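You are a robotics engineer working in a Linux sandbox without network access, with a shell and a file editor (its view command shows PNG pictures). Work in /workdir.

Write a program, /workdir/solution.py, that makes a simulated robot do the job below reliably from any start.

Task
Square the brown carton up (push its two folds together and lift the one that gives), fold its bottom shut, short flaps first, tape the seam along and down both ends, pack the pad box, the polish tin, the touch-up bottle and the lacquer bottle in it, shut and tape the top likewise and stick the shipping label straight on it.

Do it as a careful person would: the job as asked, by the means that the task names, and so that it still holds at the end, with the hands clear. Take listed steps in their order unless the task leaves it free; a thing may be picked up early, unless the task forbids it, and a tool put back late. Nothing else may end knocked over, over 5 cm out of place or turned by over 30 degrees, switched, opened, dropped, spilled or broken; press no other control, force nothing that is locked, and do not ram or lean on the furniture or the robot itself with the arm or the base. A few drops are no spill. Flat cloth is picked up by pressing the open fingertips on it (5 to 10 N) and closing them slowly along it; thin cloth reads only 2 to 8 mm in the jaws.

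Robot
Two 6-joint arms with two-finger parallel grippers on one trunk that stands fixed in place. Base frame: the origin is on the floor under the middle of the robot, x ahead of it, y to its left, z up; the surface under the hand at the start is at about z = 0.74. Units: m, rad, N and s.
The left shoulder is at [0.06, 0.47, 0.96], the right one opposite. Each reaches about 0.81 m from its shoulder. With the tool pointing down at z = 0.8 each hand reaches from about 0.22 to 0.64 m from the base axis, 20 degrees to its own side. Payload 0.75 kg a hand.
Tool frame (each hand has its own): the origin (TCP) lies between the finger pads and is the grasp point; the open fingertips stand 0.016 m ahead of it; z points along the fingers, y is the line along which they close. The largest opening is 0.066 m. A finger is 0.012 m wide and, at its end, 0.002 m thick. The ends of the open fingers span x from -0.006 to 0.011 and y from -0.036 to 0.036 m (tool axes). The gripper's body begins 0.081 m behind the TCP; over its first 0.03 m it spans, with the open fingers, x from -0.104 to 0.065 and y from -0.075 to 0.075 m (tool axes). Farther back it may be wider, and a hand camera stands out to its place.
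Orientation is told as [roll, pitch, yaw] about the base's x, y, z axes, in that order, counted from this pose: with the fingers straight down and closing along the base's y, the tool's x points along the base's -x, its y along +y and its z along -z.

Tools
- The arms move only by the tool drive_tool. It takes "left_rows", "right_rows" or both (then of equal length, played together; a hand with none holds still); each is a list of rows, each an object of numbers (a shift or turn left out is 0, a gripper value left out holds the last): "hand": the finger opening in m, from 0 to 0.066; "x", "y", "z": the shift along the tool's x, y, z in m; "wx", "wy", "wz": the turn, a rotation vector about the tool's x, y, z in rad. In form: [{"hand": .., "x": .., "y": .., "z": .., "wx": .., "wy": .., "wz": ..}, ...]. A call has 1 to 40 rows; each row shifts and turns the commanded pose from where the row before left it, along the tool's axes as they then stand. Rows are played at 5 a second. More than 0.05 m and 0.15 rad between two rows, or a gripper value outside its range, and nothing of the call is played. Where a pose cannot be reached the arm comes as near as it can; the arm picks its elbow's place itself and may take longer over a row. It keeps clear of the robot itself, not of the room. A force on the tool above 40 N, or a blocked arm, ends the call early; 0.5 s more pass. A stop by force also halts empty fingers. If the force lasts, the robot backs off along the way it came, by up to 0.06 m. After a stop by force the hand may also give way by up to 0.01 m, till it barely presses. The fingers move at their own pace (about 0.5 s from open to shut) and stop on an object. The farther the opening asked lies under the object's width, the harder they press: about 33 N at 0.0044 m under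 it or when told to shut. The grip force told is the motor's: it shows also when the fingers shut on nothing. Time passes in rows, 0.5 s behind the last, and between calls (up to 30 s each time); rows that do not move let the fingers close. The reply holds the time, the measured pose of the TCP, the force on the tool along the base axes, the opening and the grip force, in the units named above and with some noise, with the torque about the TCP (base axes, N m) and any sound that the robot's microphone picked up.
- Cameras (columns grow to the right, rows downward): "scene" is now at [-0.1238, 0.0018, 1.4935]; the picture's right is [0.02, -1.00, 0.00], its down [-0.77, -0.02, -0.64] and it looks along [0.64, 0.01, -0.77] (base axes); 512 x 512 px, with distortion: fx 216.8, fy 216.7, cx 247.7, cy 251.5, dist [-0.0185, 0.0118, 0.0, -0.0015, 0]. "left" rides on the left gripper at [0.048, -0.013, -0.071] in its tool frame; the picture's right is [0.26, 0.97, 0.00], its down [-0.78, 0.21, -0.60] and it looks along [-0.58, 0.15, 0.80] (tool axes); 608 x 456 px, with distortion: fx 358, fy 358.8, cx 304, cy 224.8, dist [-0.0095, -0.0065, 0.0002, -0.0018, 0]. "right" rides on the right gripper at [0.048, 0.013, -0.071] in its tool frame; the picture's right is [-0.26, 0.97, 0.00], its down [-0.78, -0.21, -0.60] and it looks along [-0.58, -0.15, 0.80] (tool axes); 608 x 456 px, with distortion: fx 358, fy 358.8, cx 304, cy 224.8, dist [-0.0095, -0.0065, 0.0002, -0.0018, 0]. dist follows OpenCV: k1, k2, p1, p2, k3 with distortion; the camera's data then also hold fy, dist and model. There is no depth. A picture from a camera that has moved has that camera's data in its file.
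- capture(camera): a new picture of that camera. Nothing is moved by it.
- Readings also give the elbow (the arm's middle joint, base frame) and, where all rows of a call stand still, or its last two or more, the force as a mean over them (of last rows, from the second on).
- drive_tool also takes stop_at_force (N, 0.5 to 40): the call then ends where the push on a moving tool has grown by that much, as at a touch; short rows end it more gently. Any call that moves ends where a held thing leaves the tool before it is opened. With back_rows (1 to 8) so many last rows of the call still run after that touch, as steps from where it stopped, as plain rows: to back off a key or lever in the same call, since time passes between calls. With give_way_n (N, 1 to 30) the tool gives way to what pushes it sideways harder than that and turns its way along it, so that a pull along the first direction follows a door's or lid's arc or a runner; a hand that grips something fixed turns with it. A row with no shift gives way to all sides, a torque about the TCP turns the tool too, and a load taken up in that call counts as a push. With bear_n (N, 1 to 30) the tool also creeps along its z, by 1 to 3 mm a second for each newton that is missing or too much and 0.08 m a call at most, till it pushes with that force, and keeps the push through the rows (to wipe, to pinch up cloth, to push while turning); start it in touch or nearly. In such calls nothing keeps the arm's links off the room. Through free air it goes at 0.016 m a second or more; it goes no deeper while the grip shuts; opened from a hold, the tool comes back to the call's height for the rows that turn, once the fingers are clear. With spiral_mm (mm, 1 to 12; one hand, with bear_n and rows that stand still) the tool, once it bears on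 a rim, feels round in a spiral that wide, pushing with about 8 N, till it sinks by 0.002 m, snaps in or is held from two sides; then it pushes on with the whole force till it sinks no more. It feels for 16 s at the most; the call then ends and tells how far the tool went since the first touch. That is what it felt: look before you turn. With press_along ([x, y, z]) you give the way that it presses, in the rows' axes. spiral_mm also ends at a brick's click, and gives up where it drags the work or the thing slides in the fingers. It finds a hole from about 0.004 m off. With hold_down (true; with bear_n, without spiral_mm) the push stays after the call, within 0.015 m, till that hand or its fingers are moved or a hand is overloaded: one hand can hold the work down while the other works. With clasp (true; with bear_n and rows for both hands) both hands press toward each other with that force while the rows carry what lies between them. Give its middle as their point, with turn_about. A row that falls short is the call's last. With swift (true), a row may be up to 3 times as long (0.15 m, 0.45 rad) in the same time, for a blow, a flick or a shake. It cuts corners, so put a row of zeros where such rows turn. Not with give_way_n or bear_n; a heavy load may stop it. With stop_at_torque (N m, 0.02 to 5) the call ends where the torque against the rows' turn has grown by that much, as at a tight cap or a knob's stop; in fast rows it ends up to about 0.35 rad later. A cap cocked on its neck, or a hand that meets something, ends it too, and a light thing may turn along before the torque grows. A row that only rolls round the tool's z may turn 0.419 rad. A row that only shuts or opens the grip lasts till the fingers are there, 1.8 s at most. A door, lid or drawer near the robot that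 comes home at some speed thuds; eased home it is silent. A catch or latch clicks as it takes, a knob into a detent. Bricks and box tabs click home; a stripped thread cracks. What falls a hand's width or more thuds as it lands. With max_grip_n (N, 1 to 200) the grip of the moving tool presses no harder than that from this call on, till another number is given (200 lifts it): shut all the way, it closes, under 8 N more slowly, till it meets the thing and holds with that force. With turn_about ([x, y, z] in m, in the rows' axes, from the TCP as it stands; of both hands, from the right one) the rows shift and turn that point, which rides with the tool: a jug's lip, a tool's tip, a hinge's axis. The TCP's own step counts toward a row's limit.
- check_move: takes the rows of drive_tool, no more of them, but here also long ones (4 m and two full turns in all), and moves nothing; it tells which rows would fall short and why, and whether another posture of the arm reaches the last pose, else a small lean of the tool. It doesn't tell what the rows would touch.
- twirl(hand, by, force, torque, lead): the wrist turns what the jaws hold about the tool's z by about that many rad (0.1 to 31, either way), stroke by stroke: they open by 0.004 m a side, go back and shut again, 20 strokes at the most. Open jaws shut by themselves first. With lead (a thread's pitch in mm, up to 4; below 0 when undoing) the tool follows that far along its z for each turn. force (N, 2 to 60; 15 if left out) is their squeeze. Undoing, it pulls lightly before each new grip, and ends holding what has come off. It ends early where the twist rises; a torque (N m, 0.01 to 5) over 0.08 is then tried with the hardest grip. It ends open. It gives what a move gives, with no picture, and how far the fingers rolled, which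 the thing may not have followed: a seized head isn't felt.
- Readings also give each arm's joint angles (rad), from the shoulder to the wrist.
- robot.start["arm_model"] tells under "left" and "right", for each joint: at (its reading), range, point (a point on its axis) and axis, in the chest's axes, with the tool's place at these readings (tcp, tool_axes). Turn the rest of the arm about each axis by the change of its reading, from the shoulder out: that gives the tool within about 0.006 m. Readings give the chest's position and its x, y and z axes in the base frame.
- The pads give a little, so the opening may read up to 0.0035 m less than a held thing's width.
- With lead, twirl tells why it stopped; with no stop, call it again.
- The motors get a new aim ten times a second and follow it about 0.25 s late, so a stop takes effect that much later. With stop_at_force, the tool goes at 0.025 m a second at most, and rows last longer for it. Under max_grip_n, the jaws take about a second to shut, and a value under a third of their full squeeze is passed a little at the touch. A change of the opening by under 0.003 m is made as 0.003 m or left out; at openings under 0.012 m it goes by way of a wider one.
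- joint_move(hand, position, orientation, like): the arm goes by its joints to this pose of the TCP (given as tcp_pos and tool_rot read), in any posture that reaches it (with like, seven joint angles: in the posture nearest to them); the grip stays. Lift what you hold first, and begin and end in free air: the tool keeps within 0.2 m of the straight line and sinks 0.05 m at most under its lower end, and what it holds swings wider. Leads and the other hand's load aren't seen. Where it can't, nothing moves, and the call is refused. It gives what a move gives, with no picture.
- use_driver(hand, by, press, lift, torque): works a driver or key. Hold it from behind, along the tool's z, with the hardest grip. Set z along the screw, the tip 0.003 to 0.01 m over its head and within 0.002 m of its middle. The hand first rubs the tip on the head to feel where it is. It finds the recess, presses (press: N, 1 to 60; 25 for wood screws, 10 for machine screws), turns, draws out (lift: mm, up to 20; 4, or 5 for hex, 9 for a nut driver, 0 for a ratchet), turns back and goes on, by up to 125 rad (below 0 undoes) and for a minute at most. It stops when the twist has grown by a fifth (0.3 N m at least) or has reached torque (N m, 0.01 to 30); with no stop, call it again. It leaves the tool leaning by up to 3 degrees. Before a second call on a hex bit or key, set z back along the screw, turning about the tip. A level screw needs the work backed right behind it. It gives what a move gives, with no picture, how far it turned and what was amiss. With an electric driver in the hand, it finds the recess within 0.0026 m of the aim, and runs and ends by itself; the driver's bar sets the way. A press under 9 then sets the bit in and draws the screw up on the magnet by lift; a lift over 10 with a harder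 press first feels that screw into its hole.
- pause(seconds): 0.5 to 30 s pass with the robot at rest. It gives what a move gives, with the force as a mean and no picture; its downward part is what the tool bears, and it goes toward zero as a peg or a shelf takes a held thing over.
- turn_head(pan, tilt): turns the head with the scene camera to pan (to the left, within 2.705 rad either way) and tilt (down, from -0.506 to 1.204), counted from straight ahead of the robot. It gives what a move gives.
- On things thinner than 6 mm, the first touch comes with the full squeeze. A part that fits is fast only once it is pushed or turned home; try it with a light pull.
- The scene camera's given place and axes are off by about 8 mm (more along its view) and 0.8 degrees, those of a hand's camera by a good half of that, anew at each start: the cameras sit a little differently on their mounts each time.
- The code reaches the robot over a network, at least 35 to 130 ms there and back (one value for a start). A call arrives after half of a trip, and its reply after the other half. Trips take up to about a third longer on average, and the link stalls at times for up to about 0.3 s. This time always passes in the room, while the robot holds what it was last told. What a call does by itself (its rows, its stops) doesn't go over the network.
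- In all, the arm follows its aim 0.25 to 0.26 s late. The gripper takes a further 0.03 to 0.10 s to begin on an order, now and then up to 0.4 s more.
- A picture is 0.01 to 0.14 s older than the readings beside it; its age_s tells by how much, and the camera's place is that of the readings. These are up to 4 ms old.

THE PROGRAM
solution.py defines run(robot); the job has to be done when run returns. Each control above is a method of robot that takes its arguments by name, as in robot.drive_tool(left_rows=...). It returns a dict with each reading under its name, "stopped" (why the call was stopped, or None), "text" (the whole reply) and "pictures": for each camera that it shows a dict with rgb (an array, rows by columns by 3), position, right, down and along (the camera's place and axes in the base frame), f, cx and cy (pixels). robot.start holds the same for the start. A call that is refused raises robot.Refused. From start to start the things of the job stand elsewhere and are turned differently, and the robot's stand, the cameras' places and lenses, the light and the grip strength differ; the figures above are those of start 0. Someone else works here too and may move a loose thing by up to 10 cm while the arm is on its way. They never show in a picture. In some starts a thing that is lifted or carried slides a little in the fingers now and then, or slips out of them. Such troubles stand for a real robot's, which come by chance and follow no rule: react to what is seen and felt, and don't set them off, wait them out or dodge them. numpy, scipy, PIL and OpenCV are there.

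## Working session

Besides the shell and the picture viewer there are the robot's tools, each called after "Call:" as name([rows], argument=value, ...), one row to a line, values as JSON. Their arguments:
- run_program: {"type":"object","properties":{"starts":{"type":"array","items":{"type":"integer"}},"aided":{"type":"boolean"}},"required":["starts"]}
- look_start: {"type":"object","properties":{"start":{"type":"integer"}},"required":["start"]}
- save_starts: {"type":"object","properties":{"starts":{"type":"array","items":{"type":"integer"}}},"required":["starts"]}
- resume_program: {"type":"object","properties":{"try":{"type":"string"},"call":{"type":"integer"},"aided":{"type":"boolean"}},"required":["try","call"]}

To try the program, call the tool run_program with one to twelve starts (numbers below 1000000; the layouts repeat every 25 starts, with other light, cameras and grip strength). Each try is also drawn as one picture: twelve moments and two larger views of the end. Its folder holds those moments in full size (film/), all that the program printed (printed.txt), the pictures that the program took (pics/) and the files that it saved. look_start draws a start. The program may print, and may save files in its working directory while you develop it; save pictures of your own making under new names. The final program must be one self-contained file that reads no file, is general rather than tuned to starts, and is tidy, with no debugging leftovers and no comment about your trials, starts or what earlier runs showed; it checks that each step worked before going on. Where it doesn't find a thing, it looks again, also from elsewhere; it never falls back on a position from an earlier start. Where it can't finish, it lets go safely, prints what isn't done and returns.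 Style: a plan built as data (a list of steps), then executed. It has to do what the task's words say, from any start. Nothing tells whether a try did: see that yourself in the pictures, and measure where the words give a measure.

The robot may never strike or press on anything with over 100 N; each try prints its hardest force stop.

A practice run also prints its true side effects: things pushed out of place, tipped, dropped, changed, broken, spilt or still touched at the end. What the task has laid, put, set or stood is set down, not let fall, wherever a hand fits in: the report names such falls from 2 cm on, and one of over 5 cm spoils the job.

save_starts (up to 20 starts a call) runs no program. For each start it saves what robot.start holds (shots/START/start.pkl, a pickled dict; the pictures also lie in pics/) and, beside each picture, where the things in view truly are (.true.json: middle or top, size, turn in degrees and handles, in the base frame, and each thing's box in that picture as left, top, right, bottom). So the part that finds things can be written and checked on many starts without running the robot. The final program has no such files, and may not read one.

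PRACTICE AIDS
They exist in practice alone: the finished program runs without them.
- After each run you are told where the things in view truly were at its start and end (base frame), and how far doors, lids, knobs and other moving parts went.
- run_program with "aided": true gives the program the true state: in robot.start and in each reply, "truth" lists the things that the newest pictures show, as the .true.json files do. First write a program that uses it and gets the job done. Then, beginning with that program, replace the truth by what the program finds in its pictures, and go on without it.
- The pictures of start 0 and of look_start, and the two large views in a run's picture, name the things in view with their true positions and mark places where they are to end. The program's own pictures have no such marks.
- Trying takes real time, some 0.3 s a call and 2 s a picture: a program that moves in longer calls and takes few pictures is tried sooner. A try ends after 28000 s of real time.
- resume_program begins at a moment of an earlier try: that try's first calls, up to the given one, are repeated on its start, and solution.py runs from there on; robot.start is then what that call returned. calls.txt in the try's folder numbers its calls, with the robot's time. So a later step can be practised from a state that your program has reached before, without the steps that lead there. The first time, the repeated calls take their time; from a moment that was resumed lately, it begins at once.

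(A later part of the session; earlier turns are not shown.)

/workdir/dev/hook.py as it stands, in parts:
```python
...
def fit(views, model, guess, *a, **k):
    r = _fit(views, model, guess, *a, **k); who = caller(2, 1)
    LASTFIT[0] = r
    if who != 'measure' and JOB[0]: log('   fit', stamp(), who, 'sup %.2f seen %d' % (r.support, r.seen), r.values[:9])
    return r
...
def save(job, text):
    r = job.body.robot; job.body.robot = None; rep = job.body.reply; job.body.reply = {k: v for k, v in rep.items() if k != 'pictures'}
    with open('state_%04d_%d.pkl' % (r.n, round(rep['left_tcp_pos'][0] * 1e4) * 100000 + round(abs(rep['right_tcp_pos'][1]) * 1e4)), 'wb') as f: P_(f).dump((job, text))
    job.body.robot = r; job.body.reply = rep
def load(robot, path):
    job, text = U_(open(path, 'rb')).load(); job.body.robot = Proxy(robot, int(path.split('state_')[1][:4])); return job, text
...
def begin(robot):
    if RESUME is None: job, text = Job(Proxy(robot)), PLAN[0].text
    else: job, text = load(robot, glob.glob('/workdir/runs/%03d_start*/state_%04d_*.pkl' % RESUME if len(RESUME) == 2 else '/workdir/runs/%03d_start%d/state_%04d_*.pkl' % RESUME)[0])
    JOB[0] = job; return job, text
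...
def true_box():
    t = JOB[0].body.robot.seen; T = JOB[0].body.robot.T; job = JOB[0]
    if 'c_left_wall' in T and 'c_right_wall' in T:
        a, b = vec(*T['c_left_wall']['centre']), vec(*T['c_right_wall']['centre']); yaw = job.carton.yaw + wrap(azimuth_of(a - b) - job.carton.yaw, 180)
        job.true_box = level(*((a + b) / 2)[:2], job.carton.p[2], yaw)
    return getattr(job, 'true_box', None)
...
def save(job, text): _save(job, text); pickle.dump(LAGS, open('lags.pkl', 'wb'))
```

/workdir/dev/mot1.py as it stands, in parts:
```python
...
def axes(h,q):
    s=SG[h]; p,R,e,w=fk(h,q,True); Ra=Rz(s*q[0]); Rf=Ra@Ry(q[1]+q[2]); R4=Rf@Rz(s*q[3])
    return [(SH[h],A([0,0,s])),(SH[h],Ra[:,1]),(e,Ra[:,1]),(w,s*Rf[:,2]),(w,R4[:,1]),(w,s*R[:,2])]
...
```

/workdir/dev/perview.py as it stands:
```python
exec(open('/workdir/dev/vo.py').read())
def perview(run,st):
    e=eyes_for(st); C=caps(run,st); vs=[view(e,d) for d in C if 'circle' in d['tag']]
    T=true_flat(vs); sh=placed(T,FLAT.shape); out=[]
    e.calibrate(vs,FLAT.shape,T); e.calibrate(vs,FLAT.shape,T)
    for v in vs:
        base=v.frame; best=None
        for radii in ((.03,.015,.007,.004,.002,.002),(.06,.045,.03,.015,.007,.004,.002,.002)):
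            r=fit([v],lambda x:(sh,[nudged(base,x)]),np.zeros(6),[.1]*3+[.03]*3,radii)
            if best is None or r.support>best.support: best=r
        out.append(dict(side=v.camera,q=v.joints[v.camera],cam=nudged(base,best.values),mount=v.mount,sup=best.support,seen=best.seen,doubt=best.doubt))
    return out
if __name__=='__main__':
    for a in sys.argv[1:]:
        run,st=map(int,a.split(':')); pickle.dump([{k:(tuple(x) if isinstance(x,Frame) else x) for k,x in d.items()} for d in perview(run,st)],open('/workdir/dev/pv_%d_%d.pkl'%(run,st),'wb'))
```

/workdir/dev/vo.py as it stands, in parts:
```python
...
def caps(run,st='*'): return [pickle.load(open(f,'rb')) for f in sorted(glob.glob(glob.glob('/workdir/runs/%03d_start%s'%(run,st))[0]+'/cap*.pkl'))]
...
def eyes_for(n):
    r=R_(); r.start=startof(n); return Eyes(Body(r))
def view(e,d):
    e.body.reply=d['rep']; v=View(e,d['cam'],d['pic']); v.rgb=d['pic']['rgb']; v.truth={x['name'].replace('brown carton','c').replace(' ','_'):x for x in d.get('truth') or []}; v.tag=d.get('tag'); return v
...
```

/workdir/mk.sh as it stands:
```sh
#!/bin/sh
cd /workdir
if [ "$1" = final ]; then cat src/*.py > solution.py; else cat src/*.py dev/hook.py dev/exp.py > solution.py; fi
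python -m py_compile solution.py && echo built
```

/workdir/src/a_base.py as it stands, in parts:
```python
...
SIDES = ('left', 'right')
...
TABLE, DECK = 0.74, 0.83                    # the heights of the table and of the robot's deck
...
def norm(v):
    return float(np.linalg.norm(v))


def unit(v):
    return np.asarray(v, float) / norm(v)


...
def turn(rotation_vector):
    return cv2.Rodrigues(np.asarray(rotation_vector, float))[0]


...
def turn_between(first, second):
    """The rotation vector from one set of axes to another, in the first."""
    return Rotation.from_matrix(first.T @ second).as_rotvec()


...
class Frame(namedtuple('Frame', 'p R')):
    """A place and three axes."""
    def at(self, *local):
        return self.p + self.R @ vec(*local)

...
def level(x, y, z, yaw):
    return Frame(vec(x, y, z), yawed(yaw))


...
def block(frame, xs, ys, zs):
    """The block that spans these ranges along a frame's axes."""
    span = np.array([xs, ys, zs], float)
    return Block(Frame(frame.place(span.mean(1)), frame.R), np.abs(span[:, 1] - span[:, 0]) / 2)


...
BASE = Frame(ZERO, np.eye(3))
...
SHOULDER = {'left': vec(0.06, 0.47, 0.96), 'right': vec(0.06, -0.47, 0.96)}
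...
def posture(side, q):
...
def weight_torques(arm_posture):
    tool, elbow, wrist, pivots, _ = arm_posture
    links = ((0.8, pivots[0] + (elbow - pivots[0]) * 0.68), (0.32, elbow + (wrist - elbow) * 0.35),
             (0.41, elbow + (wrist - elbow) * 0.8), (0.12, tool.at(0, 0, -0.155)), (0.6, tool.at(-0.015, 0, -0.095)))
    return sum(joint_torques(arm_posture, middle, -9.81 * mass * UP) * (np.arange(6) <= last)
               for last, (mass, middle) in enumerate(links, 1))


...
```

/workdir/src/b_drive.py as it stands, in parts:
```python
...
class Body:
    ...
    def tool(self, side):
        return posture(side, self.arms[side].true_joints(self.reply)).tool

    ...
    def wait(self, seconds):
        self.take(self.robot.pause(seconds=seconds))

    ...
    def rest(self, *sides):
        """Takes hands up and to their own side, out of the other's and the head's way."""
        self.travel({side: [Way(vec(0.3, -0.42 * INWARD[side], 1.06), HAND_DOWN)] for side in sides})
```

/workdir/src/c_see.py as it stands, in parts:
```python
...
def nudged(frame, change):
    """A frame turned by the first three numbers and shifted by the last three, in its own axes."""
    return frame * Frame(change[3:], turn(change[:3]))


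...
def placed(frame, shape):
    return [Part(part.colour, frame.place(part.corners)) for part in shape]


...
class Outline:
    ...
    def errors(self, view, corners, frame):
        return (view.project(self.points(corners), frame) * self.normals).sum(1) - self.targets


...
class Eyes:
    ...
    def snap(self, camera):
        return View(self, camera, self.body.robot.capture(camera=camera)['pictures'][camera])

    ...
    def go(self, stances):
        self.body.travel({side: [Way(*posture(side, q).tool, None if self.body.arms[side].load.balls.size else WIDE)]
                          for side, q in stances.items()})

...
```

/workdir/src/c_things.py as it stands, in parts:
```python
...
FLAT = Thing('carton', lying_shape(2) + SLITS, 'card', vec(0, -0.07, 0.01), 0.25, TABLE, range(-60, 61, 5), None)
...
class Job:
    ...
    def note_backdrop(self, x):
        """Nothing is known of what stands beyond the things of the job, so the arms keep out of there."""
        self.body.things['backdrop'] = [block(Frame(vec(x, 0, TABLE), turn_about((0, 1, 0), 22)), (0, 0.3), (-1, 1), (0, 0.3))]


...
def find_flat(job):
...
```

```bash
cd /workdir && cat > dev/exp.py <<'E'
def run(robot):
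    job, _ = begin(robot); body, eyes = job.body, job.eyes
    body.things['unknown'] = [block(BASE, (0.1, 1), (-1, 1), (TABLE, TABLE + 0.08))]
    body.rest(*SIDES)
    Q = [(32,55,47,50,79,125), (86,61,20,-25,99,94), (85,29,78,-29,57,115), (61,4,106,11,24,136), (85,29,78,-29,57,115), (76,52,29,-13,87,109), (76,26,70,-13,59,126), (61,4,106,11,24,136), (33,63,29,53,84,125), (32,55,47,50,79,125)]
    def circle():
        for q in Q:
            eyes.go({'right': np.radians(q)})
            for w in (0, 1, 4):
                if w: body.wait(w)
                eyes.snap('right')
    circle()
E
./mk.sh
```

```text
built
```

Call:
run_program(starts=[10], aided=true)

```text
start 10: the program ran to its end; ended at 94 s after 63 calls; force stops 0; side effects: none; picture: runs/076_start10/film.png
truly, at the start (base frame, m): pad box middle [0.396, -0.124, 0.754], turned 180.0 degrees; brown carton inside top [0.318, 0.145, 0.813], turned -90.0 degrees; polish tin middle [0.572, 0.136, 0.753], turned -1.0 degrees; touch-up bottle middle [0.575, -0.301, 0.777], turned 51.0 degrees; lacquer bottle middle [0.537, -0.132, 0.777], turned -23.0 degrees; shipping label middle [0.576, 0.24, 0.815], turned -90.0 degrees; brown carton back wall middle [0.363, 0.005, 0.751], turned to 178.0 degrees (shut 90.0, open 0.0); brown carton back bottom flap middle [0.277, 0.005, 0.751], turned to 0.0 degrees (shut 90.0, open 0.0); brown carton back top flap middle [0.449, 0.005, 0.751], turned to 0.0 degrees (shut 90.0, open 0.0); brown carton front bottom flap middle [0.277, 0.145, 0.742], turned to 0.0 degrees (shut 90.0, open 0.0); brown carton left wall middle [0.363, 0.175, 0.748], turned to 2.0 degrees (shut 90.0, open 0.0); brown carton front top flap middle [0.449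, 0.145, 0.742], turned to 0.0 degrees (shut 90.0, open 0.0); brown carton left bottom flap middle [0.281, 0.175, 0.748], turned to 0.0 degrees (shut 90.0, open 0.0); brown carton left top flap middle [0.445, 0.175, 0.748], turned to 0.0 degrees (shut 90.0, open 0.0)
truly, at the end (base frame, m): pad box middle [0.396, -0.124, 0.754], turned 180.0 degrees; brown carton inside top [0.318, 0.145, 0.813], turned -90.0 degrees; polish tin middle [0.572, 0.136, 0.753], turned -1.0 degrees; touch-up bottle middle [0.575, -0.301, 0.777], turned 51.0 degrees; lacquer bottle middle [0.537, -0.132, 0.777], turned -23.0 degrees; shipping label middle [0.576, 0.24, 0.815], turned -90.0 degrees; brown carton back top flap middle [0.449, 0.005, 0.751], turned to 0.0 degrees (shut 90.0, open 0.0); brown carton back wall middle [0.363, 0.005, 0.751], turned to 178.0 degrees (shut 90.0, open 0.0); brown carton front top flap middle [0.449, 0.145, 0.742], turned to 0.0 degrees (shut 90.0, open 0.0); brown carton back bottom flap middle [0.277, 0.005, 0.751], turned to 0.0 degrees (shut 90.0, open 0.0); brown carton left top flap middle [0.445, 0.175, 0.748], turned to 0.0 degrees (shut 90.0, open 0.0); brown carton left wall middle [0.363, 0.175, 0.748], turned to 2.0 degrees (shut 90.0, open 0.0); red tape gun middle [0.407, 0.384, 0.769], turned 2.0 degrees; brown carton front bottom flap middle [0.277, 0.145, 0.742], turned to 0.0 degrees (shut 90.0, open 0.0); label feeder middle [0.614, 0.24, 0.777], turned -90.0 degrees; carton leaflet middle [0.817, 0.06, 0.873], turned -90.0 degrees
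truly, parts that move: brown carton back wall turns from 90 (shut) to 0 (open) degrees: 178 at the start, 178 to 178 on the way, 178 at the end; brown carton back bottom flap turns from 90 (shut) to 0 (open) degrees: 0 at the start, 0 to 0 on the way, 0 at the end; brown carton back top flap turns from 90 (shut) to 0 (open) degrees: 0 at the start, 0 to 0 on the way, 0 at the end; brown carton front bottom flap turns from 90 (shut) to 0 (open) degrees: 0 at the start, 0 to 0 on the way, 0 at the end; brown carton left wall turns from 90 (shut) to 0 (open) degrees: 2 at the start, 2 to 2 on the way, 2 at the end; brown carton front top flap turns from 90 (shut) to 0 (open) degrees: 0 at the start, 0 to 0 on the way, 0 at the end; brown carton left bottom flap turns from 90 (shut) to 0 (open) degrees: 0 at the start, 0 to 0 on the way, 0 at the end; brown carton left top flap turns from 90 (shut) to 0 (open) degrees: 0 at the start, 0 to 0 on the way, 0 at the end
```

```bash
cd /workdir && export OMP_NUM_THREADS=1 OPENBLAS_NUM_THREADS=1 && cat > /tmp/pv7.py <<'E'
exec(open('/tmp/pv2.py').read().split('for f in sorted')[0])
e=eyes_for(10); e.errors['right']=np.r_[np.array([-1.5,-1.1,-2.1,7.6,-.1,-2.4])/1e3,np.radians([-2.9,-.6,.7,10,-1.9,-1.1])]
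C=caps(76,10); vs=[view(e,d) for d in C]; T=level(.363,.1449,.74,0); sh=placed(T,FLAT.shape)
for v,c in zip(vs,C):
    base=v.frame; r=fit([v],lambda x:(sh,[nudged(base,x)]),np.zeros(6),[.1]*3+[.03]*3,(.06,.045,.03,.015,.007,.004,.002,.002))
    cam=nudged(base,r.values); true=cam*v.mount.inverse; read=posture('right',v.joints['right']).tool
    print(np.degrees(v.joints['right']).round(0),'%.2f'%r.support,'tcp',(true.p-read.p)*1e3,'rot',np.degrees(read.R@turn_between(read.R,true.R)),'img',np.array([r.values[3]+.3*r.values[1],r.values[4]-.3*r.values[0]])*1e3,c['rep']['time'])
E
python /tmp/pv7.py
```

```text
[ 32.  55.  47.  50.  79. 125.] 0.98 tcp [22.4 -4.7 23.5] rot [ 9.6  2.5 -6.2] img [-0.6  1.1] 9.1
[ 32.  55.  47.  50.  79. 125.] 0.97 tcp [22.9 -4.2 23.2] rot [ 9.6  2.7 -6.3] img [-0.6  0.3] 10.7
[ 32.  55.  47.  50.  79. 125.] 0.98 tcp [22.9 -4.2 23.4] rot [ 9.6  2.7 -6.3] img [-0.6  0.2] 15.3
[ 86.  62.  18. -25. 100.  94.] 0.84 tcp [-6.3 -0.6 -0.5] rot [ 4.6  9.9 -0.5] img [-11.5   0.8] 20.2
[ 86.  62.  19. -25. 100.  94.] 0.90 tcp [ -6.9  -6.3 -10.3] rot [ 3.4  9.8 -0.8] img [-20.7  -2.7] 21.8
[ 86.  62.  18. -25. 100.  94.] 0.91 tcp [ -6.9  -6.4 -10.2] rot [ 3.4  9.9 -0.8] img [-21.   -2.6] 26.4
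[ 85.  29.  78. -29.  57. 115.] 0.87 tcp [ -6.2 -37.8 -44.2] rot [-3.4  9.6 -4.3] img [-60.    7.9] 28.5
[ 85.  29.  79. -29.  57. 115.] 0.91 tcp [-1.7 -4.1 -4.4] rot [ 3.3  8.9 -3.7] img [-3.6  0.5] 30.1
[ 85.  29.  78. -29.  57. 115.] 0.92 tcp [-1.3 -4.2 -4.3] rot [ 3.2  9.  -3.7] img [-3.5  0.7] 34.7
[ 61.   4. 106.  11.  24. 136.] 0.97 tcp [ 19.8 -11.1  10.3] rot [ 6.8  5.8 -5.9] img [ 1.3 -0.6] 37.8
[ 61.   4. 106.  11.  24. 136.] 0.98 tcp [ 19.8 -11.2  10.5] rot [ 6.9  5.9 -6. ] img [ 1.1 -0.8] 39.4
[ 61.   4. 106.  11.  24. 136.] 0.98 tcp [ 19.6 -10.9  10.3] rot [ 6.9  5.8 -6. ] img [ 0.9 -1. ] 44.1
[ 85.  29.  78. -29.  57. 115.] 0.91 tcp [-1.9 -4.  -4.5] rot [ 3.3  9.1 -3.7] img [-4.  -0.3] 47.3
[ 85.  29.  78. -29.  57. 115.] 0.91 tcp [-1.6 -4.5 -5. ] rot [ 3.3  9.  -3.7] img [-4.1  0.3] 48.9
[ 85.  29.  78. -29.  57. 115.] 0.91 tcp [-1.4 -4.4 -5. ] rot [ 3.3  9.  -3.6] img [-3.9  0.3] 53.5
[ 76.  52.  29. -13.  87. 109.] 0.93 tcp [-0.8  4.9 13.2] rot [ 7.2  7.7 -0.3] img [3.7 1.7] 55.4
[ 76.  52.  28. -13.  87. 109.] 0.94 tcp [-3.4 -0.8 -0.2] rot [ 5.3  8.5 -0.4] img [-10.2   1.6] 57.0
[ 76.  52.  28. -13.  87. 109.] 0.92 tcp [-3.4 -0.9  0.1] rot [ 5.3  8.5 -0.5] img [-10.2   1.9] 61.6
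[ 76.  26.  70. -13.  60. 126.] 0.92 tcp [ 0.5 -4.2 -2. ] rot [ 4.4  8.5 -2.5] img [-7.6  4.1] 63.3
[ 76.  26.  70. -13.  59. 126.] 0.91 tcp [ 1.4 -1.8  3.7] rot [ 5.2  8.3 -2.5] img [-2.9  1.3] 64.9
[ 76.  26.  70. -13.  59. 126.] 0.92 tcp [ 0.8 -1.5  3.5] rot [ 5.2  8.2 -2.5] img [-3.   1.1] 69.6
[ 61.   4. 105.  10.  25. 137.] 0.98 tcp [ 19.4 -10.6  10.7] rot [ 6.9  5.8 -5.9] img [ 1.2 -1.1] 71.8
[ 61.   4. 105.  11.  25. 137.] 0.98 tcp [ 19.3 -10.6  10.5] rot [ 7.   5.8 -6. ] img [ 0.9 -1. ] 73.4
[ 61.   4. 106.  11.  25. 136.] 0.98 tcp [ 19.2 -11.   10.4] rot [ 7.   5.8 -6. ] img [ 0.9 -0.7] 78.0
[ 33.  63.  29.  53.  84. 125.] 0.96 tcp [24.7 -5.8 38.2] rot [10.8  1.  -5.3] img [ 1.4 -8.7] 80.5
[ 33.  63.  28.  53.  84. 125.] 0.97 tcp [20.6 -7.7 26.7] rot [ 9.8  2.9 -5.3] img [-0.4  0.2] 82.1
[ 33.  63.  29.  53.  84. 125.] 0.97 tcp [20.8 -7.6 26.8] rot [ 9.8  2.9 -5.3] img [-0.5  0.2] 86.7
[ 32.  54.  49.  50.  79. 124.] 0.97 tcp [20.4 -5.6 16.9] rot [ 9.   3.6 -6.5] img [-0.8  5.5] 88.0
[ 32.  54.  49.  50.  79. 124.] 0.98 tcp [23.6 -4.  23.5] rot [ 9.6  2.6 -6.5] img [-0.6  0.2] 89.6
[ 32.  54.  49.  50.  79. 124.] 0.98 tcp [23.3 -4.1 23.8] rot [ 9.6  2.6 -6.4] img [-0.9  0.1] 94.2
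```

```bash
cd /workdir && cat > dev/exp.py <<'E'
def run(robot):
    job, _ = begin(robot); body, eyes = job.body, job.eyes
    body.things['unknown'] = [block(BASE, (0.1, 1), (-1, 1), (TABLE, TABLE + 0.08))]
    body.rest(*SIDES)
    view, guess = find_flat(job)
    job.note_backdrop(guess.p[0] + 0.34)
    snap = eyes.snap
    def circle(c):
        body.wait(1.5); return snap(c)
    eyes.snap = circle
    for side in SIDES:
        eyes.circle(side, guess.at(*FLAT.spot), 30)
        body.rest(side)
    save(job, 'end')
E
./mk.sh
```

```text
built
```

Call:
run_program(starts=[10,18,7], aided=true)

```text
start 10: the program crashed; ended at 165 s after 101 calls; force stops 0; side effects: none; picture: runs/077_start10/film.png
truly, at the start (base frame, m): pad box middle [0.396, -0.124, 0.754], turned 180.0 degrees; brown carton inside top [0.318, 0.145, 0.813], turned -90.0 degrees; polish tin middle [0.572, 0.136, 0.753], turned -1.0 degrees; touch-up bottle middle [0.575, -0.301, 0.777], turned 51.0 degrees; lacquer bottle middle [0.537, -0.132, 0.777], turned -23.0 degrees; shipping label middle [0.576, 0.24, 0.815], turned -90.0 degrees; brown carton back wall middle [0.363, 0.005, 0.751], turned to 178.0 degrees (shut 90.0, open 0.0); brown carton back bottom flap middle [0.277, 0.005, 0.751], turned to 0.0 degrees (shut 90.0, open 0.0); brown carton back top flap middle [0.449, 0.005, 0.751], turned to 0.0 degrees (shut 90.0, open 0.0); brown carton front bottom flap middle [0.277, 0.145, 0.742], turned to 0.0 degrees (shut 90.0, open 0.0); brown carton left wall middle [0.363, 0.175, 0.748], turned to 2.0 degrees (shut 90.0, open 0.0); brown carton front top flap middle [0.449, 0.145, 0.742], turned to 0.0 degrees (shut 90.0, open 0.0); brown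 carton left bottom flap middle [0.281, 0.175, 0.748], turned to 0.0 degrees (shut 90.0, open 0.0); brown carton left top flap middle [0.445, 0.175, 0.748], turned to 0.0 degrees (shut 90.0, open 0.0)
truly, at the end (base frame, m): brown carton middle [0.363, 0.145, 0.742], turned -90.0 degrees; pad box middle [0.396, -0.124, 0.754], turned 180.0 degrees; brown carton inside top [0.318, 0.145, 0.813], turned -90.0 degrees; polish tin middle [0.572, 0.136, 0.753], turned -1.0 degrees; touch-up bottle middle [0.575, -0.301, 0.777], turned 51.0 degrees; lacquer bottle middle [0.537, -0.132, 0.777], turned -23.0 degrees; shipping label middle [0.576, 0.24, 0.815], turned -90.0 degrees; brown carton right top flap middle [0.445, -0.025, 0.744], turned to -0.0 degrees (shut 90.0, open 0.0); brown carton right wall middle [0.363, -0.025, 0.744], turned to 2.0 degrees (shut 90.0, open 0.0); brown carton back top flap middle [0.449, 0.005, 0.751], turned to 0.0 degrees (shut 90.0, open 0.0); brown carton back wall middle [0.363, 0.005, 0.751], turned to 178.0 degrees (shut 90.0, open 0.0); brown carton back bottom flap middle [0.277, 0.005, 0.751], turned to 0.0 degrees (shut 90.0, open 0.0); red tape gun middle [0.407, 0.384, 0.769], turned 2.0 degrees; brown carton front top flap middle [0.449, 0.145, 0.742], turned to 0.0 degrees (shut 90.0, open 0.0); brown carton left bottom flap middle [0.281, 0.175, 0.748], turned to 0.0 degrees (shut 90.0, open 0.0); brown carton left top flap middle [0.445, 0.175, 0.748], turned to 0.0 degrees (shut 90.0, open 0.0)
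truly, parts that move: brown carton back wall turns from 90 (shut) to 0 (open) degrees: 178 at the start, 178 to 178 on the way, 178 at the end; brown carton back bottom flap turns from 90 (shut) to 0 (open) degrees: 0 at the start, 0 to 0 on the way, 0 at the end; brown carton back top flap turns from 90 (shut) to 0 (open) degrees: 0 at the start, 0 to 0 on the way, 0 at the end; brown carton front bottom flap turns from 90 (shut) to 0 (open) degrees: 0 at the start, 0 to 0 on the way, 0 at the end; brown carton left wall turns from 90 (shut) to 0 (open) degrees: 2 at the start, 2 to 2 on the way, 2 at the end; brown carton front top flap turns from 90 (shut) to 0 (open) degrees: 0 at the start, 0 to 0 on the way, 0 at the end; brown carton left bottom flap turns from 90 (shut) to 0 (open) degrees: 0 at the start, 0 to 0 on the way, 0 at the end; brown carton left top flap turns from 90 (shut) to 0 (open) degrees: 0 at the start, 0 to 0 on the way, 0 at the end
Traceback (most recent call last):
  File "solution.py", line 2215, in run
    eyes.circle(side, guess.at(*FLAT.spot), 30)
    ~~~~~~~~~~~^^^^^^^^^^^^^^^^^^^^^^^^^^^^^^^^
  File "solution.py", line 916, in circle
    views.append(self.snap(side))
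                 ~~~~~~~~~^^^^^^
  File "solution.py", line 2212, in circle
    body.wait(1.5); return snap(c)
    ~~~~~~~~~^^^^^
  File "solution.py", line 2106, in g
    log('  ', stamp(), caller(2, 1), ','.join('%.3g' % v for v in a[2][-1]) if name == 'sweep' else 'wait', carton_truth(), '| miss', *[mm(self.miss(s)) for s in SIDES], 'op', mm([self.opening(s) for s in SIDES]), roller_truth())
                                                                                                                                                                                                                      ~~~~~~~~~~~~^^
  File "solution.py", line 2186, in roller_truth
    job = JOB[0]; t = job.body.robot.T.get('red_tape_gun'); box = true_box()
                                                                  ~~~~~~~~^^
  File "solution.py", line 2182, in true_box
    a, b = vec(*T['c_left_wall']['centre']), vec(*T['c_right_wall']['centre']); yaw = job.carton.yaw + wrap(azimuth_of(a - b) - job.carton.yaw, 180)
                                                                                      ^^^^^^^^^^^^^^
AttributeError: 'NoneType' object has no attribute 'yaw'

start 18: the program crashed; ended at 167 s after 107 calls; force stops 0; side effects: none; picture: runs/077_start18/film.png
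truly, at the start (base frame, m): pad box middle [0.356, -0.309, 0.754], turned -85.0 degrees; brown carton inside top [0.258, 0.024, 0.813], turned -77.0 degrees; polish tin middle [0.537, -0.149, 0.753], turned 80.0 degrees; touch-up bottle middle [0.459, -0.228, 0.777], turned 57.0 degrees; lacquer bottle middle [0.53, -0.315, 0.777], turned 167.0 degrees; shipping label middle [0.514, 0.107, 0.815], turned -50.0 degrees; brown carton left top flap middle [0.375, 0.083, 0.748], turned to 0.0 degrees (shut 90.0, open 0.0); brown carton left wall middle [0.295, 0.064, 0.748], turned to 2.0 degrees (shut 90.0, open 0.0); brown carton front top flap middle [0.386, 0.054, 0.742], turned to 0.0 degrees (shut 90.0, open 0.0); brown carton left bottom flap middle [0.214, 0.045, 0.748], turned to 0.0 degrees (shut 90.0, open 0.0); brown carton back top flap middle [0.417, -0.082, 0.751], turned to 0.0 degrees (shut 90.0, open 0.0); brown carton back wall middle [0.333, -0.102, 0.751], turned to 178.0 degrees (shut 90.0, open 0.0); label feeder middle [0.543, 0.131, 0.777], turned -50.0 degrees; brown carton right top flap middle [0.421, -0.112, 0.744], turned to -0.0 degrees (shut 90.0, open 0.0); brown carton back bottom flap middle [0.249, -0.121, 0.751], turned to 0.0 degrees (shut 90.0, open 0.0); red tape gun middle [0.456, 0.33, 0.769], turned 7.0 degrees
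truly, at the end (base frame, m): brown carton middle [0.302, 0.035, 0.742], turned -77.0 degrees; pad box middle [0.356, -0.309, 0.754], turned -85.0 degrees; brown carton inside top [0.258, 0.024, 0.813], turned -77.0 degrees; polish tin middle [0.537, -0.149, 0.753], turned 80.0 degrees; touch-up bottle middle [0.459, -0.228, 0.777], turned 57.0 degrees; lacquer bottle middle [0.53, -0.315, 0.777], turned 167.0 degrees; shipping label middle [0.514, 0.107, 0.815], turned -50.0 degrees; brown carton back top flap middle [0.417, -0.082, 0.751], turned to 0.0 degrees (shut 90.0, open 0.0); brown carton back wall middle [0.333, -0.102, 0.751], turned to 178.0 degrees (shut 90.0, open 0.0); brown carton back bottom flap middle [0.249, -0.121, 0.751], turned to 0.0 degrees (shut 90.0, open 0.0); brown carton front top flap middle [0.386, 0.054, 0.742], turned to 0.0 degrees (shut 90.0, open 0.0); brown carton left top flap middle [0.375, 0.083, 0.748], turned to 0.0 degrees (shut 90.0, open 0.0); brown carton left wall middle [0.295, 0.064, 0.748], turned to 2.0 degrees (shut 90.0, open 0.0); brown carton front bottom flap middle [0.217, 0.015, 0.742], turned to 0.0 degrees (shut 90.0, open 0.0); brown carton left bottom flap middle [0.214, 0.045, 0.748], turned to 0.0 degrees (shut 90.0, open 0.0); label feeder middle [0.543, 0.131, 0.777], turned -50.0 degrees
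truly, parts that move: brown carton left top flap turns from 90 (shut) to 0 (open) degrees: 0 at the start, 0 to 0 on the way, 0 at the end; brown carton left wall turns from 90 (shut) to 0 (open) degrees: 2 at the start, 2 to 2 on the way, 2 at the end; brown carton front top flap turns from 90 (shut) to 0 (open) degrees: 0 at the start, 0 to 0 on the way, 0 at the end; brown carton left bottom flap turns from 90 (shut) to 0 (open) degrees: 0 at the start, 0 to 0 on the way, 0 at the end; brown carton back top flap turns from 90 (shut) to 0 (open) degrees: 0 at the start, 0 to 0 on the way, 0 at the end; brown carton back wall turns from 90 (shut) to 0 (open) degrees: 178 at the start, 178 to 178 on the way, 178 at the end; brown carton right top flap turns from 90 (shut) to 0 (open) degrees: -0 at the start, -0 to -0 on the way, -0 at the end; brown carton back bottom flap turns from 90 (shut) to 0 (open) degrees: 0 at the start, 0 to 0 on the way, 0 at the end
Traceback (most recent call last):
  File "solution.py", line 2215, in run
    eyes.circle(side, guess.at(*FLAT.spot), 30)
    ~~~~~~~~~~~^^^^^^^^^^^^^^^^^^^^^^^^^^^^^^^^
  File "solution.py", line 916, in circle
    views.append(self.snap(side))
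                 ~~~~~~~~~^^^^^^
  File "solution.py", line 2212, in circle
    body.wait(1.5); return snap(c)
    ~~~~~~~~~^^^^^
  File "solution.py", line 2106, in g
    log('  ', stamp(), caller(2, 1), ','.join('%.3g' % v for v in a[2][-1]) if name == 'sweep' else 'wait', carton_truth(), '| miss', *[mm(self.miss(s)) for s in SIDES], 'op', mm([self.opening(s) for s in SIDES]), roller_truth())
                                                                                                                                                                                                                      ~~~~~~~~~~~~^^
  File "solution.py", line 2186, in roller_truth
    job = JOB[0]; t = job.body.robot.T.get('red_tape_gun'); box = true_box()
                                                                  ~~~~~~~~^^
  File "solution.py", line 2182, in true_box
    a, b = vec(*T['c_left_wall']['centre']), vec(*T['c_right_wall']['centre']); yaw = job.carton.yaw + wrap(azimuth_of(a - b) - job.carton.yaw, 180)
                                                                                      ^^^^^^^^^^^^^^
AttributeError: 'NoneType' object has no attribute 'yaw'

start 7: the program crashed; ended at 177 s after 108 calls; force stops 0; side effects: none; picture: runs/077_start7/film.png
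truly, at the start (base frame, m): pad box middle [0.614, -0.124, 0.754], turned 127.0 degrees; brown carton inside top [0.23, 0.119, 0.813], turned -59.0 degrees; polish tin middle [0.425, -0.23, 0.753], turned 91.0 degrees; touch-up bottle middle [0.42, -0.125, 0.777], turned 38.0 degrees; lacquer bottle middle [0.625, 0.095, 0.777], turned -42.0 degrees; shipping label middle [0.523, 0.243, 0.815], turned -67.0 degrees; brown carton left top flap middle [0.324, 0.21, 0.748], turned to 0.0 degrees (shut 90.0, open 0.0); brown carton front top flap middle [0.343, 0.186, 0.742], turned to 0.0 degrees (shut 90.0, open 0.0); brown carton back wall middle [0.34, 0.022, 0.751], turned to 178.0 degrees (shut 90.0, open 0.0); brown carton back bottom flap middle [0.266, -0.022, 0.751], turned to 0.0 degrees (shut 90.0, open 0.0); brown carton left wall middle [0.253, 0.168, 0.748], turned to 2.0 degrees (shut 90.0, open 0.0); brown carton back top flap middle [0.414, 0.066, 0.751], turned to 0.0 degrees (shut 90.0, open 0.0); label feeder middle [0.558, 0.258, 0.777], turned -67.0 degrees; brown carton left bottom flap middle [0.183, 0.126, 0.748], turned to 0.0 degrees (shut 90.0, open 0.0); red tape gun middle [0.408, 0.432, 0.769], turned 6.0 degrees; carton leaflet middle [0.775, 0.068, 0.873], turned -91.0 degrees
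truly, at the end (base frame, m): brown carton middle [0.269, 0.142, 0.742], turned -59.0 degrees; pad box middle [0.614, -0.124, 0.754], turned 127.0 degrees; brown carton inside top [0.23, 0.119, 0.813], turned -59.0 degrees; polish tin middle [0.425, -0.23, 0.753], turned 91.0 degrees; touch-up bottle middle [0.42, -0.125, 0.777], turned 38.0 degrees; lacquer bottle middle [0.625, 0.095, 0.777], turned -42.0 degrees; shipping label middle [0.523, 0.243, 0.815], turned -67.0 degrees; brown carton back wall middle [0.34, 0.022, 0.751], turned to 178.0 degrees (shut 90.0, open 0.0); brown carton back bottom flap middle [0.266, -0.022, 0.751], turned to 0.0 degrees (shut 90.0, open 0.0); brown carton front bottom flap middle [0.194, 0.098, 0.742], turned to 0.0 degrees (shut 90.0, open 0.0); brown carton back top flap middle [0.414, 0.066, 0.751], turned to 0.0 degrees (shut 90.0, open 0.0); brown carton left wall middle [0.253, 0.168, 0.748], turned to 2.0 degrees (shut 90.0, open 0.0); brown carton left bottom flap middle [0.183, 0.126, 0.748], turned to 0.0 degrees (shut 90.0, open 0.0); brown carton front top flap middle [0.343, 0.186, 0.742], turned to 0.0 degrees (shut 90.0, open 0.0); brown carton left top flap middle [0.324, 0.21, 0.748], turned to 0.0 degrees (shut 90.0, open 0.0); red tape gun middle [0.408, 0.432, 0.769], turned 6.0 degrees
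truly, parts that move: brown carton left top flap turns from 90 (shut) to 0 (open) degrees: 0 at the start, 0 to 0 on the way, 0 at the end; brown carton front top flap turns from 90 (shut) to 0 (open) degrees: 0 at the start, 0 to 0 on the way, 0 at the end; brown carton back wall turns from 90 (shut) to 0 (open) degrees: 178 at the start, 178 to 178 on the way, 178 at the end; brown carton back bottom flap turns from 90 (shut) to 0 (open) degrees: 0 at the start, 0 to 0 on the way, 0 at the end; brown carton left wall turns from 90 (shut) to 0 (open) degrees: 2 at the start, 2 to 2 on the way, 2 at the end; brown carton back top flap turns from 90 (shut) to 0 (open) degrees: 0 at the start, 0 to 0 on the way, 0 at the end; brown carton left bottom flap turns from 90 (shut) to 0 (open) degrees: 0 at the start, 0 to 0 on the way, 0 at the end; brown carton front bottom flap turns from 90 (shut) to 0 (open) degrees: 0 at the start, 0 to 0 on the way, 0 at the end
Traceback (most recent call last):
  File "solution.py", line 2215, in run
    eyes.circle(side, guess.at(*FLAT.spot), 30)
    ~~~~~~~~~~~^^^^^^^^^^^^^^^^^^^^^^^^^^^^^^^^
  File "solution.py", line 916, in circle
    views.append(self.snap(side))
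                 ~~~~~~~~~^^^^^^
  File "solution.py", line 2212, in circle
    body.wait(1.5); return snap(c)
    ~~~~~~~~~^^^^^
  File "solution.py", line 2106, in g
    log('  ', stamp(), caller(2, 1), ','.join('%.3g' % v for v in a[2][-1]) if name == 'sweep' else 'wait', carton_truth(), '| miss', *[mm(self.miss(s)) for s in SIDES], 'op', mm([self.opening(s) for s in SIDES]), roller_truth())
                                                                                                                                                                                                                      ~~~~~~~~~~~~^^
  File "solution.py", line 2186, in roller_truth
    job = JOB[0]; t = job.body.robot.T.get('red_tape_gun'); box = true_box()
                                                                  ~~~~~~~~^^
  File "solution.py", line 2182, in true_box
    a, b = vec(*T['c_left_wall']['centre']), vec(*T['c_right_wall']['centre']); yaw = job.carton.yaw + wrap(azimuth_of(a - b) - job.carton.yaw, 180)
                                                                                      ^^^^^^^^^^^^^^
AttributeError: 'NoneType' object has no attribute 'yaw'
```

```bash
cd /workdir && export OMP_NUM_THREADS=1 OPENBLAS_NUM_THREADS=1 && sed -i "s/    if 'c_left_wall' in T and 'c_right_wall' in T:/    if job.carton and 'c_left_wall' in T and 'c_right_wall' in T:/" dev/hook.py && (python dev/perview.py 77:10 77:7 & python dev/perview.py 77:18 76:10; wait); cat > /tmp/pv8.py <<'E'
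exec(open('/tmp/pv2.py').read().split('for f in sorted')[0])
def resid(D,side,x,terms):
    o=[];k=12;P={}
    for t,n in terms: P[t]=x[k:k+n];k+=n
    for d in D:
        q=d['q']+x[6:12]; w=weight_torques(posture(side,q))
        if 'gain' in P: q=q+P['gain']*d['q']
        if 'flex' in P: q=q+np.r_[0,P['flex']]*w
        if 'play' in P: q=q+np.r_[0,0,0,P['play']]*np.tanh(w/.05)
        ps=posture(side,q); tool=ps.tool
        if 'base' in P: tool=Frame(tool.p+P['base'],tool.R)
        if 'tilt' in P: R=turn(np.r_[P['tilt'],0]); tool=Frame(SHOULDER[side]+R@(tool.p-SHOULDER[side]),R@tool.R)
        if 'len' in P: tool=Frame(tool.p+P['len'][0]*unit(ps.elbow-SHOULDER[side])+P['len'][1]*unit(ps.wrist-ps.elbow),tool.R)
        cam=nudged(tool*Frame(*d['mount']),x[:6]); true=Frame(*d['cam'])
        m=true.inverse*cam; e=np.r_[turn_between(np.eye(3),m.R),m.p]
        o+=[(e[3]+.3*e[1])*1e3,(e[4]-.3*e[0])*1e3,e[2]*100,e[5]*500,e[0]*50,e[1]*50]
    return np.r_[o,x[:3]/.02,x[3:6]/.01,x[6:12]/.3,x[12:]/.05]
def getD(st,side):
    D=[d for d in pickle.load(open('/workdir/dev/pv_77_%d.pkl'%st,'rb')) if d['side']==side and d['sup']>.8]
    if st==10 and side=='right': D+=pickle.load(open('/workdir/dev/pv_76_10.pkl','rb'))[2::3]
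    return D
if __name__=='__main__':
  for st in (7,18,10):
    for side in SIDES:
        D=getD(st,side); print(st,side,len(D))
        for terms in ([],[('base',3)],[('base',3),('tilt',2)],[('base',3),('flex',5)],[('base',3),('len',2)],[('base',3),('play',3)]):
            n=12+sum(k for _,k in terms); r=least_squares(lambda x:resid(D,side,x,terms),np.zeros(n),x_scale=.01,loss='soft_l1')
            print('   %-12s %.2f'%(terms and terms[-1][0],np.sqrt((r.fun[:-n]**2).mean())),np.degrees(r.x[6:12]),(r.x[:6]*1e3).round().astype(int),r.x[12:]*1e3)
E
python /tmp/pv8.py
```

```text
7 left 30
   []           0.54 [ 1.6  0.4 -0.1 -2.5 -1.6  5.4] [ 8 -2 -3  2  2 -2] []
   base         0.30 [ 0.7  0.1 -0.2 -2.5 -1.7  4.7] [ 7  3  1  1  1 -1] [-7.7 -2.3 -1.5]
   tilt         0.26 [ 0.6 -0.4 -0.1 -2.5 -1.7  4.6] [ 8  3  2  1  2 -1] [-7.2 -3.1 -0.3  5.3  7.3]
   flex         0.29 [ 0.7  0.1 -0.2 -2.5 -1.7  4.7] [ 8  3  1  1  1 -1] [-7.4 -2.5 -0.4 -0.   0.1  6.1  3.4  1.9]
   len          0.29 [ 0.7  0.1 -0.2 -2.5 -1.7  4.7] [ 7  3  1  1  2 -3] [-6.6 -4.1 -2.1 -1.7 -1.1]
   play         0.30 [ 0.7  0.1 -0.2 -2.5 -1.7  4.7] [ 7  3  1  1  1 -1] [-7.7 -2.3 -1.3  0.5  0.2 -0.1]
7 right 3
   []           0.11 [-0.3 -0.2  0.4  0.5 -0.2 -0.7] [-1 -1  1 -5 -1  5] []
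   base         0.10 [-0.2 -0.6  0.4  0.5 -0.2 -0.4] [ 0 -1  0 -5 -1  4] [ 0.4 -0.5 -2.7]
   tilt         0.10 [-0.2 -0.3  0.4  0.4 -0.2 -0.4] [ 0 -1  0 -4 -1  4] [ 0.4 -1.  -3.2  3.3 -3.9]
   flex         0.07 [-0.2 -1.   0.1  0.4 -0.2 -0.5] [-1 -1  0 -5  0  3] [ 1.   1.6 -3.8  0.6  3.3 -3.  -0.5 -0.3]
   len          0.07 [-0.2 -1.1  1.   0.3 -0.1 -0.3] [ 0  0  1 -3  1  2] [ 5.7  6.2 -5.3 -4.6 -4.6]
   play         0.11 [-0.3 -0.7  0.7  0.5 -0.2 -0.5] [-1  0  1 -4 -1  4] [ 0.6 -0.1 -3.2 -0.3 -2.6 -4. ]
18 left 30
   []           0.71 [-0.   0.1  0.4  1.9 -2.3 -1.3] [ 11   3   4  -5   6 -10] []
   base         0.36 [-0.3  0.   0.1  1.8 -2.5 -1.5] [11  5  5 -5  4 -6] [-5.4  3.1  0.3]
   tilt         0.36 [-0.4 -0.2  0.1  1.8 -2.5 -1.6] [11  5  5 -5  4 -6] [-5.6  2.9  0.6  1.8  2. ]
   flex         0.35 [-0.4 -0.   0.2  1.8 -2.5 -1.5] [11  5  5 -5  4 -6] [-5.4  3.   0.8  0.  -0.4  2.5  0.7 24.8]
   len          0.35 [-0.4  0.   0.1  1.8 -2.5 -1.5] [11  5  5 -5  5 -8] [-4.5  1.2 -0.6 -1.1 -1.2]
   play         0.34 [-0.3  0.   0.1  1.8 -2.5 -1.5] [11  5  5 -5  4 -6] [-5.2  3.2  0.8  0.5 -0.2  3. ]
18 right 3
   []           0.47 [ 1.2 -0.   0.5 -1.8 -3.2  5.2] [-11  17  11   1  -2   0] []
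   base         0.08 [-0.2  0.4 -0.2 -0.7 -3.2  3.9] [-3  0  0  0  1  2] [-13.5   2.1  -0.6]
   tilt         0.07 [-0.1  0.7 -0.4 -0.6 -3.2  4. ] [-3  0  1  0  1  2] [-13.3   1.3  -0.6  -0.3  -4.4]
   flex         0.04 [-0.2  0.2 -0.  -0.6 -3.4  3.8] [-2  0  0  1  1  1] [-12.9   2.4  -1.7   0.    0.5   0.6  -8.9  -0.3]
   len          0.06 [-0.1  0.3 -0.1 -0.7 -3.4  4. ] [-2  0  0  0  1  0] [-11.3   3.2  -1.   -2.2  -0.9]
   play         0.05 [-0.2  0.2  0.2 -0.6 -3.5  3.8] [-2 -1  0  1  1  0] [-12.5   3.3  -2.4   0.5  -2.8  -1.7]
10 left 30
   []           0.30 [-0.7 -0.  -0.   1.5  0.3 -3. ] [-5  8  5  2 -1  9] []
   base         0.29 [-0.5 -0.   0.   1.5  0.3 -2.9] [-5  8  5  2 -1  9] [ 1.1  0.1 -0.3]
   tilt         0.28 [-0.5 -0.   0.   1.5  0.3 -2.9] [-5  7  5  2 -1  9] [ 1.3  0.2 -0.2  1.1 -0.7]
   flex         0.28 [-0.5  0.1 -0.   1.5  0.3 -2.9] [-5  8  5  2 -1  9] [ 1.   0.3 -0.3 -0.1 -0.1 -1.  -0.8  2.7]
   len          0.28 [-0.5  0.   0.   1.5  0.3 -2.9] [-5  8  5  2  1  6] [ 3.1 -2.4 -1.5 -2.1 -1.9]
   play         0.28 [-0.5 -0.   0.   1.5  0.3 -2.9] [-5  8  5  2 -1  9] [ 1.1  0.1 -0.2  0.1  0.   0.4]
10 right 11
   []           2.33 [-3.3 -0.  -0.1 10.3 -1.2 -1.4] [13 14  9  1  3 -4] []
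   base         1.93 [-2.6 -0.9  0.2 10.  -2.1 -0.5] [ 3  4  1  7 -4  5] [ -1.5 -12.5  -1. ]
   tilt         1.92 [-2.4 -0.6  0.1 10.  -2.1 -0.3] [ 5  3  1  7 -3  4] [ -0.8 -13.   -1.3   2.   -6.9]
   flex         1.42 [-2.7  0.7 -1.6  9.5 -2.5 -0.5] [ 8  1  0  7 -8  9] [ -7.2 -20.4   9.7  -0.2   2.  -14.2  42.9  12.9]
   len          1.89 [-2.6 -0.9  0.2  9.8 -2.1 -0.5] [ 4  3  1  6 -5  6] [ -1.5 -13.1  -2.3   3.1  -1.6]
   play         1.69 [-2.6 -0.3 -0.1  9.9 -2.7 -0.6] [ 2  1 -1  8 -6  9] [ -5.9 -16.4   5.6  -2.2   6.3   0.2]
```

```bash
cd /workdir && export OMP_NUM_THREADS=1 OPENBLAS_NUM_THREADS=1 && cat > /tmp/pv9.py <<'E'
__name__='x'; exec(open('/tmp/pv8.py').read())
def jac(side,q):
    p=posture(side,q); return np.r_[np.cross(p.axes,p.tool.p-p.pivots).T,p.axes.T]
def res2(D,side,x,mode,lam,wr):
    o=[]
    for d in D:
        q=d['q']+x[6:12]
        if mode=='exact': tool=posture(side,q).tool; tool=Frame(tool.p+x[12:15],tool.R)
        else:
            J=jac(side,d['q'] if mode=='read' else q)*np.r_[1,1,1,wr,wr,wr][:,None]
            dq=J.T@np.linalg.solve(J@J.T+lam**2*np.eye(6),np.r_[x[12:15],0,0,0])
            if mode=='true':
                for _ in range(20):
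                    J=jac(side,q+dq)*np.r_[1,1,1,wr,wr,wr][:,None]; dq=.5*dq+.5*J.T@np.linalg.solve(J@J.T+lam**2*np.eye(6),np.r_[x[12:15],0,0,0])
            tool=posture(side,q+dq).tool
        cam=nudged(tool*Frame(*d['mount']),x[:6]); true=Frame(*d['cam'])
        m=true.inverse*cam; e=np.r_[turn_between(np.eye(3),m.R),m.p]
        o+=[(e[3]+.3*e[1])*1e3,(e[4]-.3*e[0])*1e3,e[2]*100,e[5]*500,e[0]*50,e[1]*50]
    return np.r_[o,x[:3]/.02,x[3:6]/.01,x[6:12]/.3,x[12:]/.05]
for st,side in ((10,'right'),(7,'left'),(18,'left')):
    D=getD(st,side)
    if st==10: D+=[d for i,d in enumerate([d for d in pickle.load(open('/workdir/dev/pv_75_10.pkl','rb')) if d['side']=='right']) if i in (0,1,4,5,7,10,12,13,14,15,20,23)]
    print(st,'q3',np.sort(np.degrees([d['q'][2] for d in D])).round()[:8])
    for mode,lam,wr in (('exact',0,1),('read',.001,1),('read',.02,.3),('true',.001,1)):
        r=least_squares(lambda x:res2(D,side,x,mode,lam,wr),np.zeros(15),x_scale=.01,loss='soft_l1')
        E=r.fun[:-15].reshape(-1,6)
        print('  ',mode,lam,'%.2f'%np.sqrt((E**2).mean()),np.degrees(r.x[6:12]),r.x[12:]*1e3, st==10 and ' '.join('%d:%.0f'%(np.degrees(d['q'][2]),norm(e[:2])) for d,e in sorted(zip(D,E),key=lambda t:t[0]['q'][2])))
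E
python /tmp/pv9.py
```

```text
10 q3 [18. 28. 29. 47. 47. 49. 70. 78.]
   exact 0 1.44 [-2.5 -0.7  0.   9.9 -2.2 -0.6] [ -1.9 -12.8   1.1] 18:14 28:5 28:4 46:3 46:3 48:3 70:0 77:1 78:1 81:2 87:1 95:0 101:1 105:1 105:1 106:1 106:1 108:1 112:1 113:1 115:1 116:1 121:0
   read 0.001 0.56 [-3.1 -1.   0.4  9.9 -2.1 -1.2] [-6.3 -6.2 -0.2] 18:1 28:2 28:0 46:0 46:1 48:1 70:1 77:1 78:1 81:2 87:2 95:1 101:1 105:2 105:2 106:0 106:2 108:1 112:1 113:0 115:1 116:1 121:0
   read 0.02 0.94 [-2.4 -1.   0.1  9.8 -2.2 -0.6] [ -2.4 -13.6  -0.1] 18:9 28:0 28:1 46:1 46:2 48:2 70:1 77:0 78:1 81:0 87:1 95:0 101:1 105:1 105:1 106:1 106:1 108:1 112:1 113:0 115:1 116:1 121:0
   true 0.001 14.34 [-0.2 -0.5 -0.2  1.1 -0.5  0.3] [ 6.1  3.5 -1.9] 18:35 28:27 28:25 46:26 46:26 48:26 70:28 77:36 78:36 81:52 87:50 95:43 101:14 105:7 105:7 106:37 106:7 108:14 112:41 113:17 115:40 116:9 121:58
7 q3 [35. 40. 40. 45. 46. 55. 66. 72.]
   exact 0 0.30 [ 0.7  0.1 -0.2 -2.5 -1.7  4.7] [-7.7 -2.3 -1.5] False
   read 0.001 0.26 [ 0.7  0.  -0.1 -2.5 -1.7  4.7] [-7.1 -2.6 -1.9] False
   read 0.02 0.26 [ 0.6  0.  -0.2 -2.5 -1.7  4.7] [-7.7 -2.8 -1.9] False
   true 0.001 0.32 [ 0.8  0.1 -0.3 -2.5 -1.7  4.8] [-6.8 -1.5 -1.3] False
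18 q3 [26. 29. 30. 31. 44. 44. 51. 56.]
   exact 0 0.36 [-0.3  0.   0.1  1.8 -2.5 -1.5] [-5.4  3.1  0.3] False
   read 0.001 0.33 [-0.5 -0.1  0.2  1.8 -2.5 -1.6] [-6.2  2.3 -0.2] False
   read 0.02 0.35 [-0.5 -0.1  0.1  1.8 -2.5 -1.6] [-6.7  2.7  0.1] False
   true 0.001 0.37 [-0.3  0.   0.1  1.8 -2.5 -1.5] [-5.   3.5  0.6] False
```

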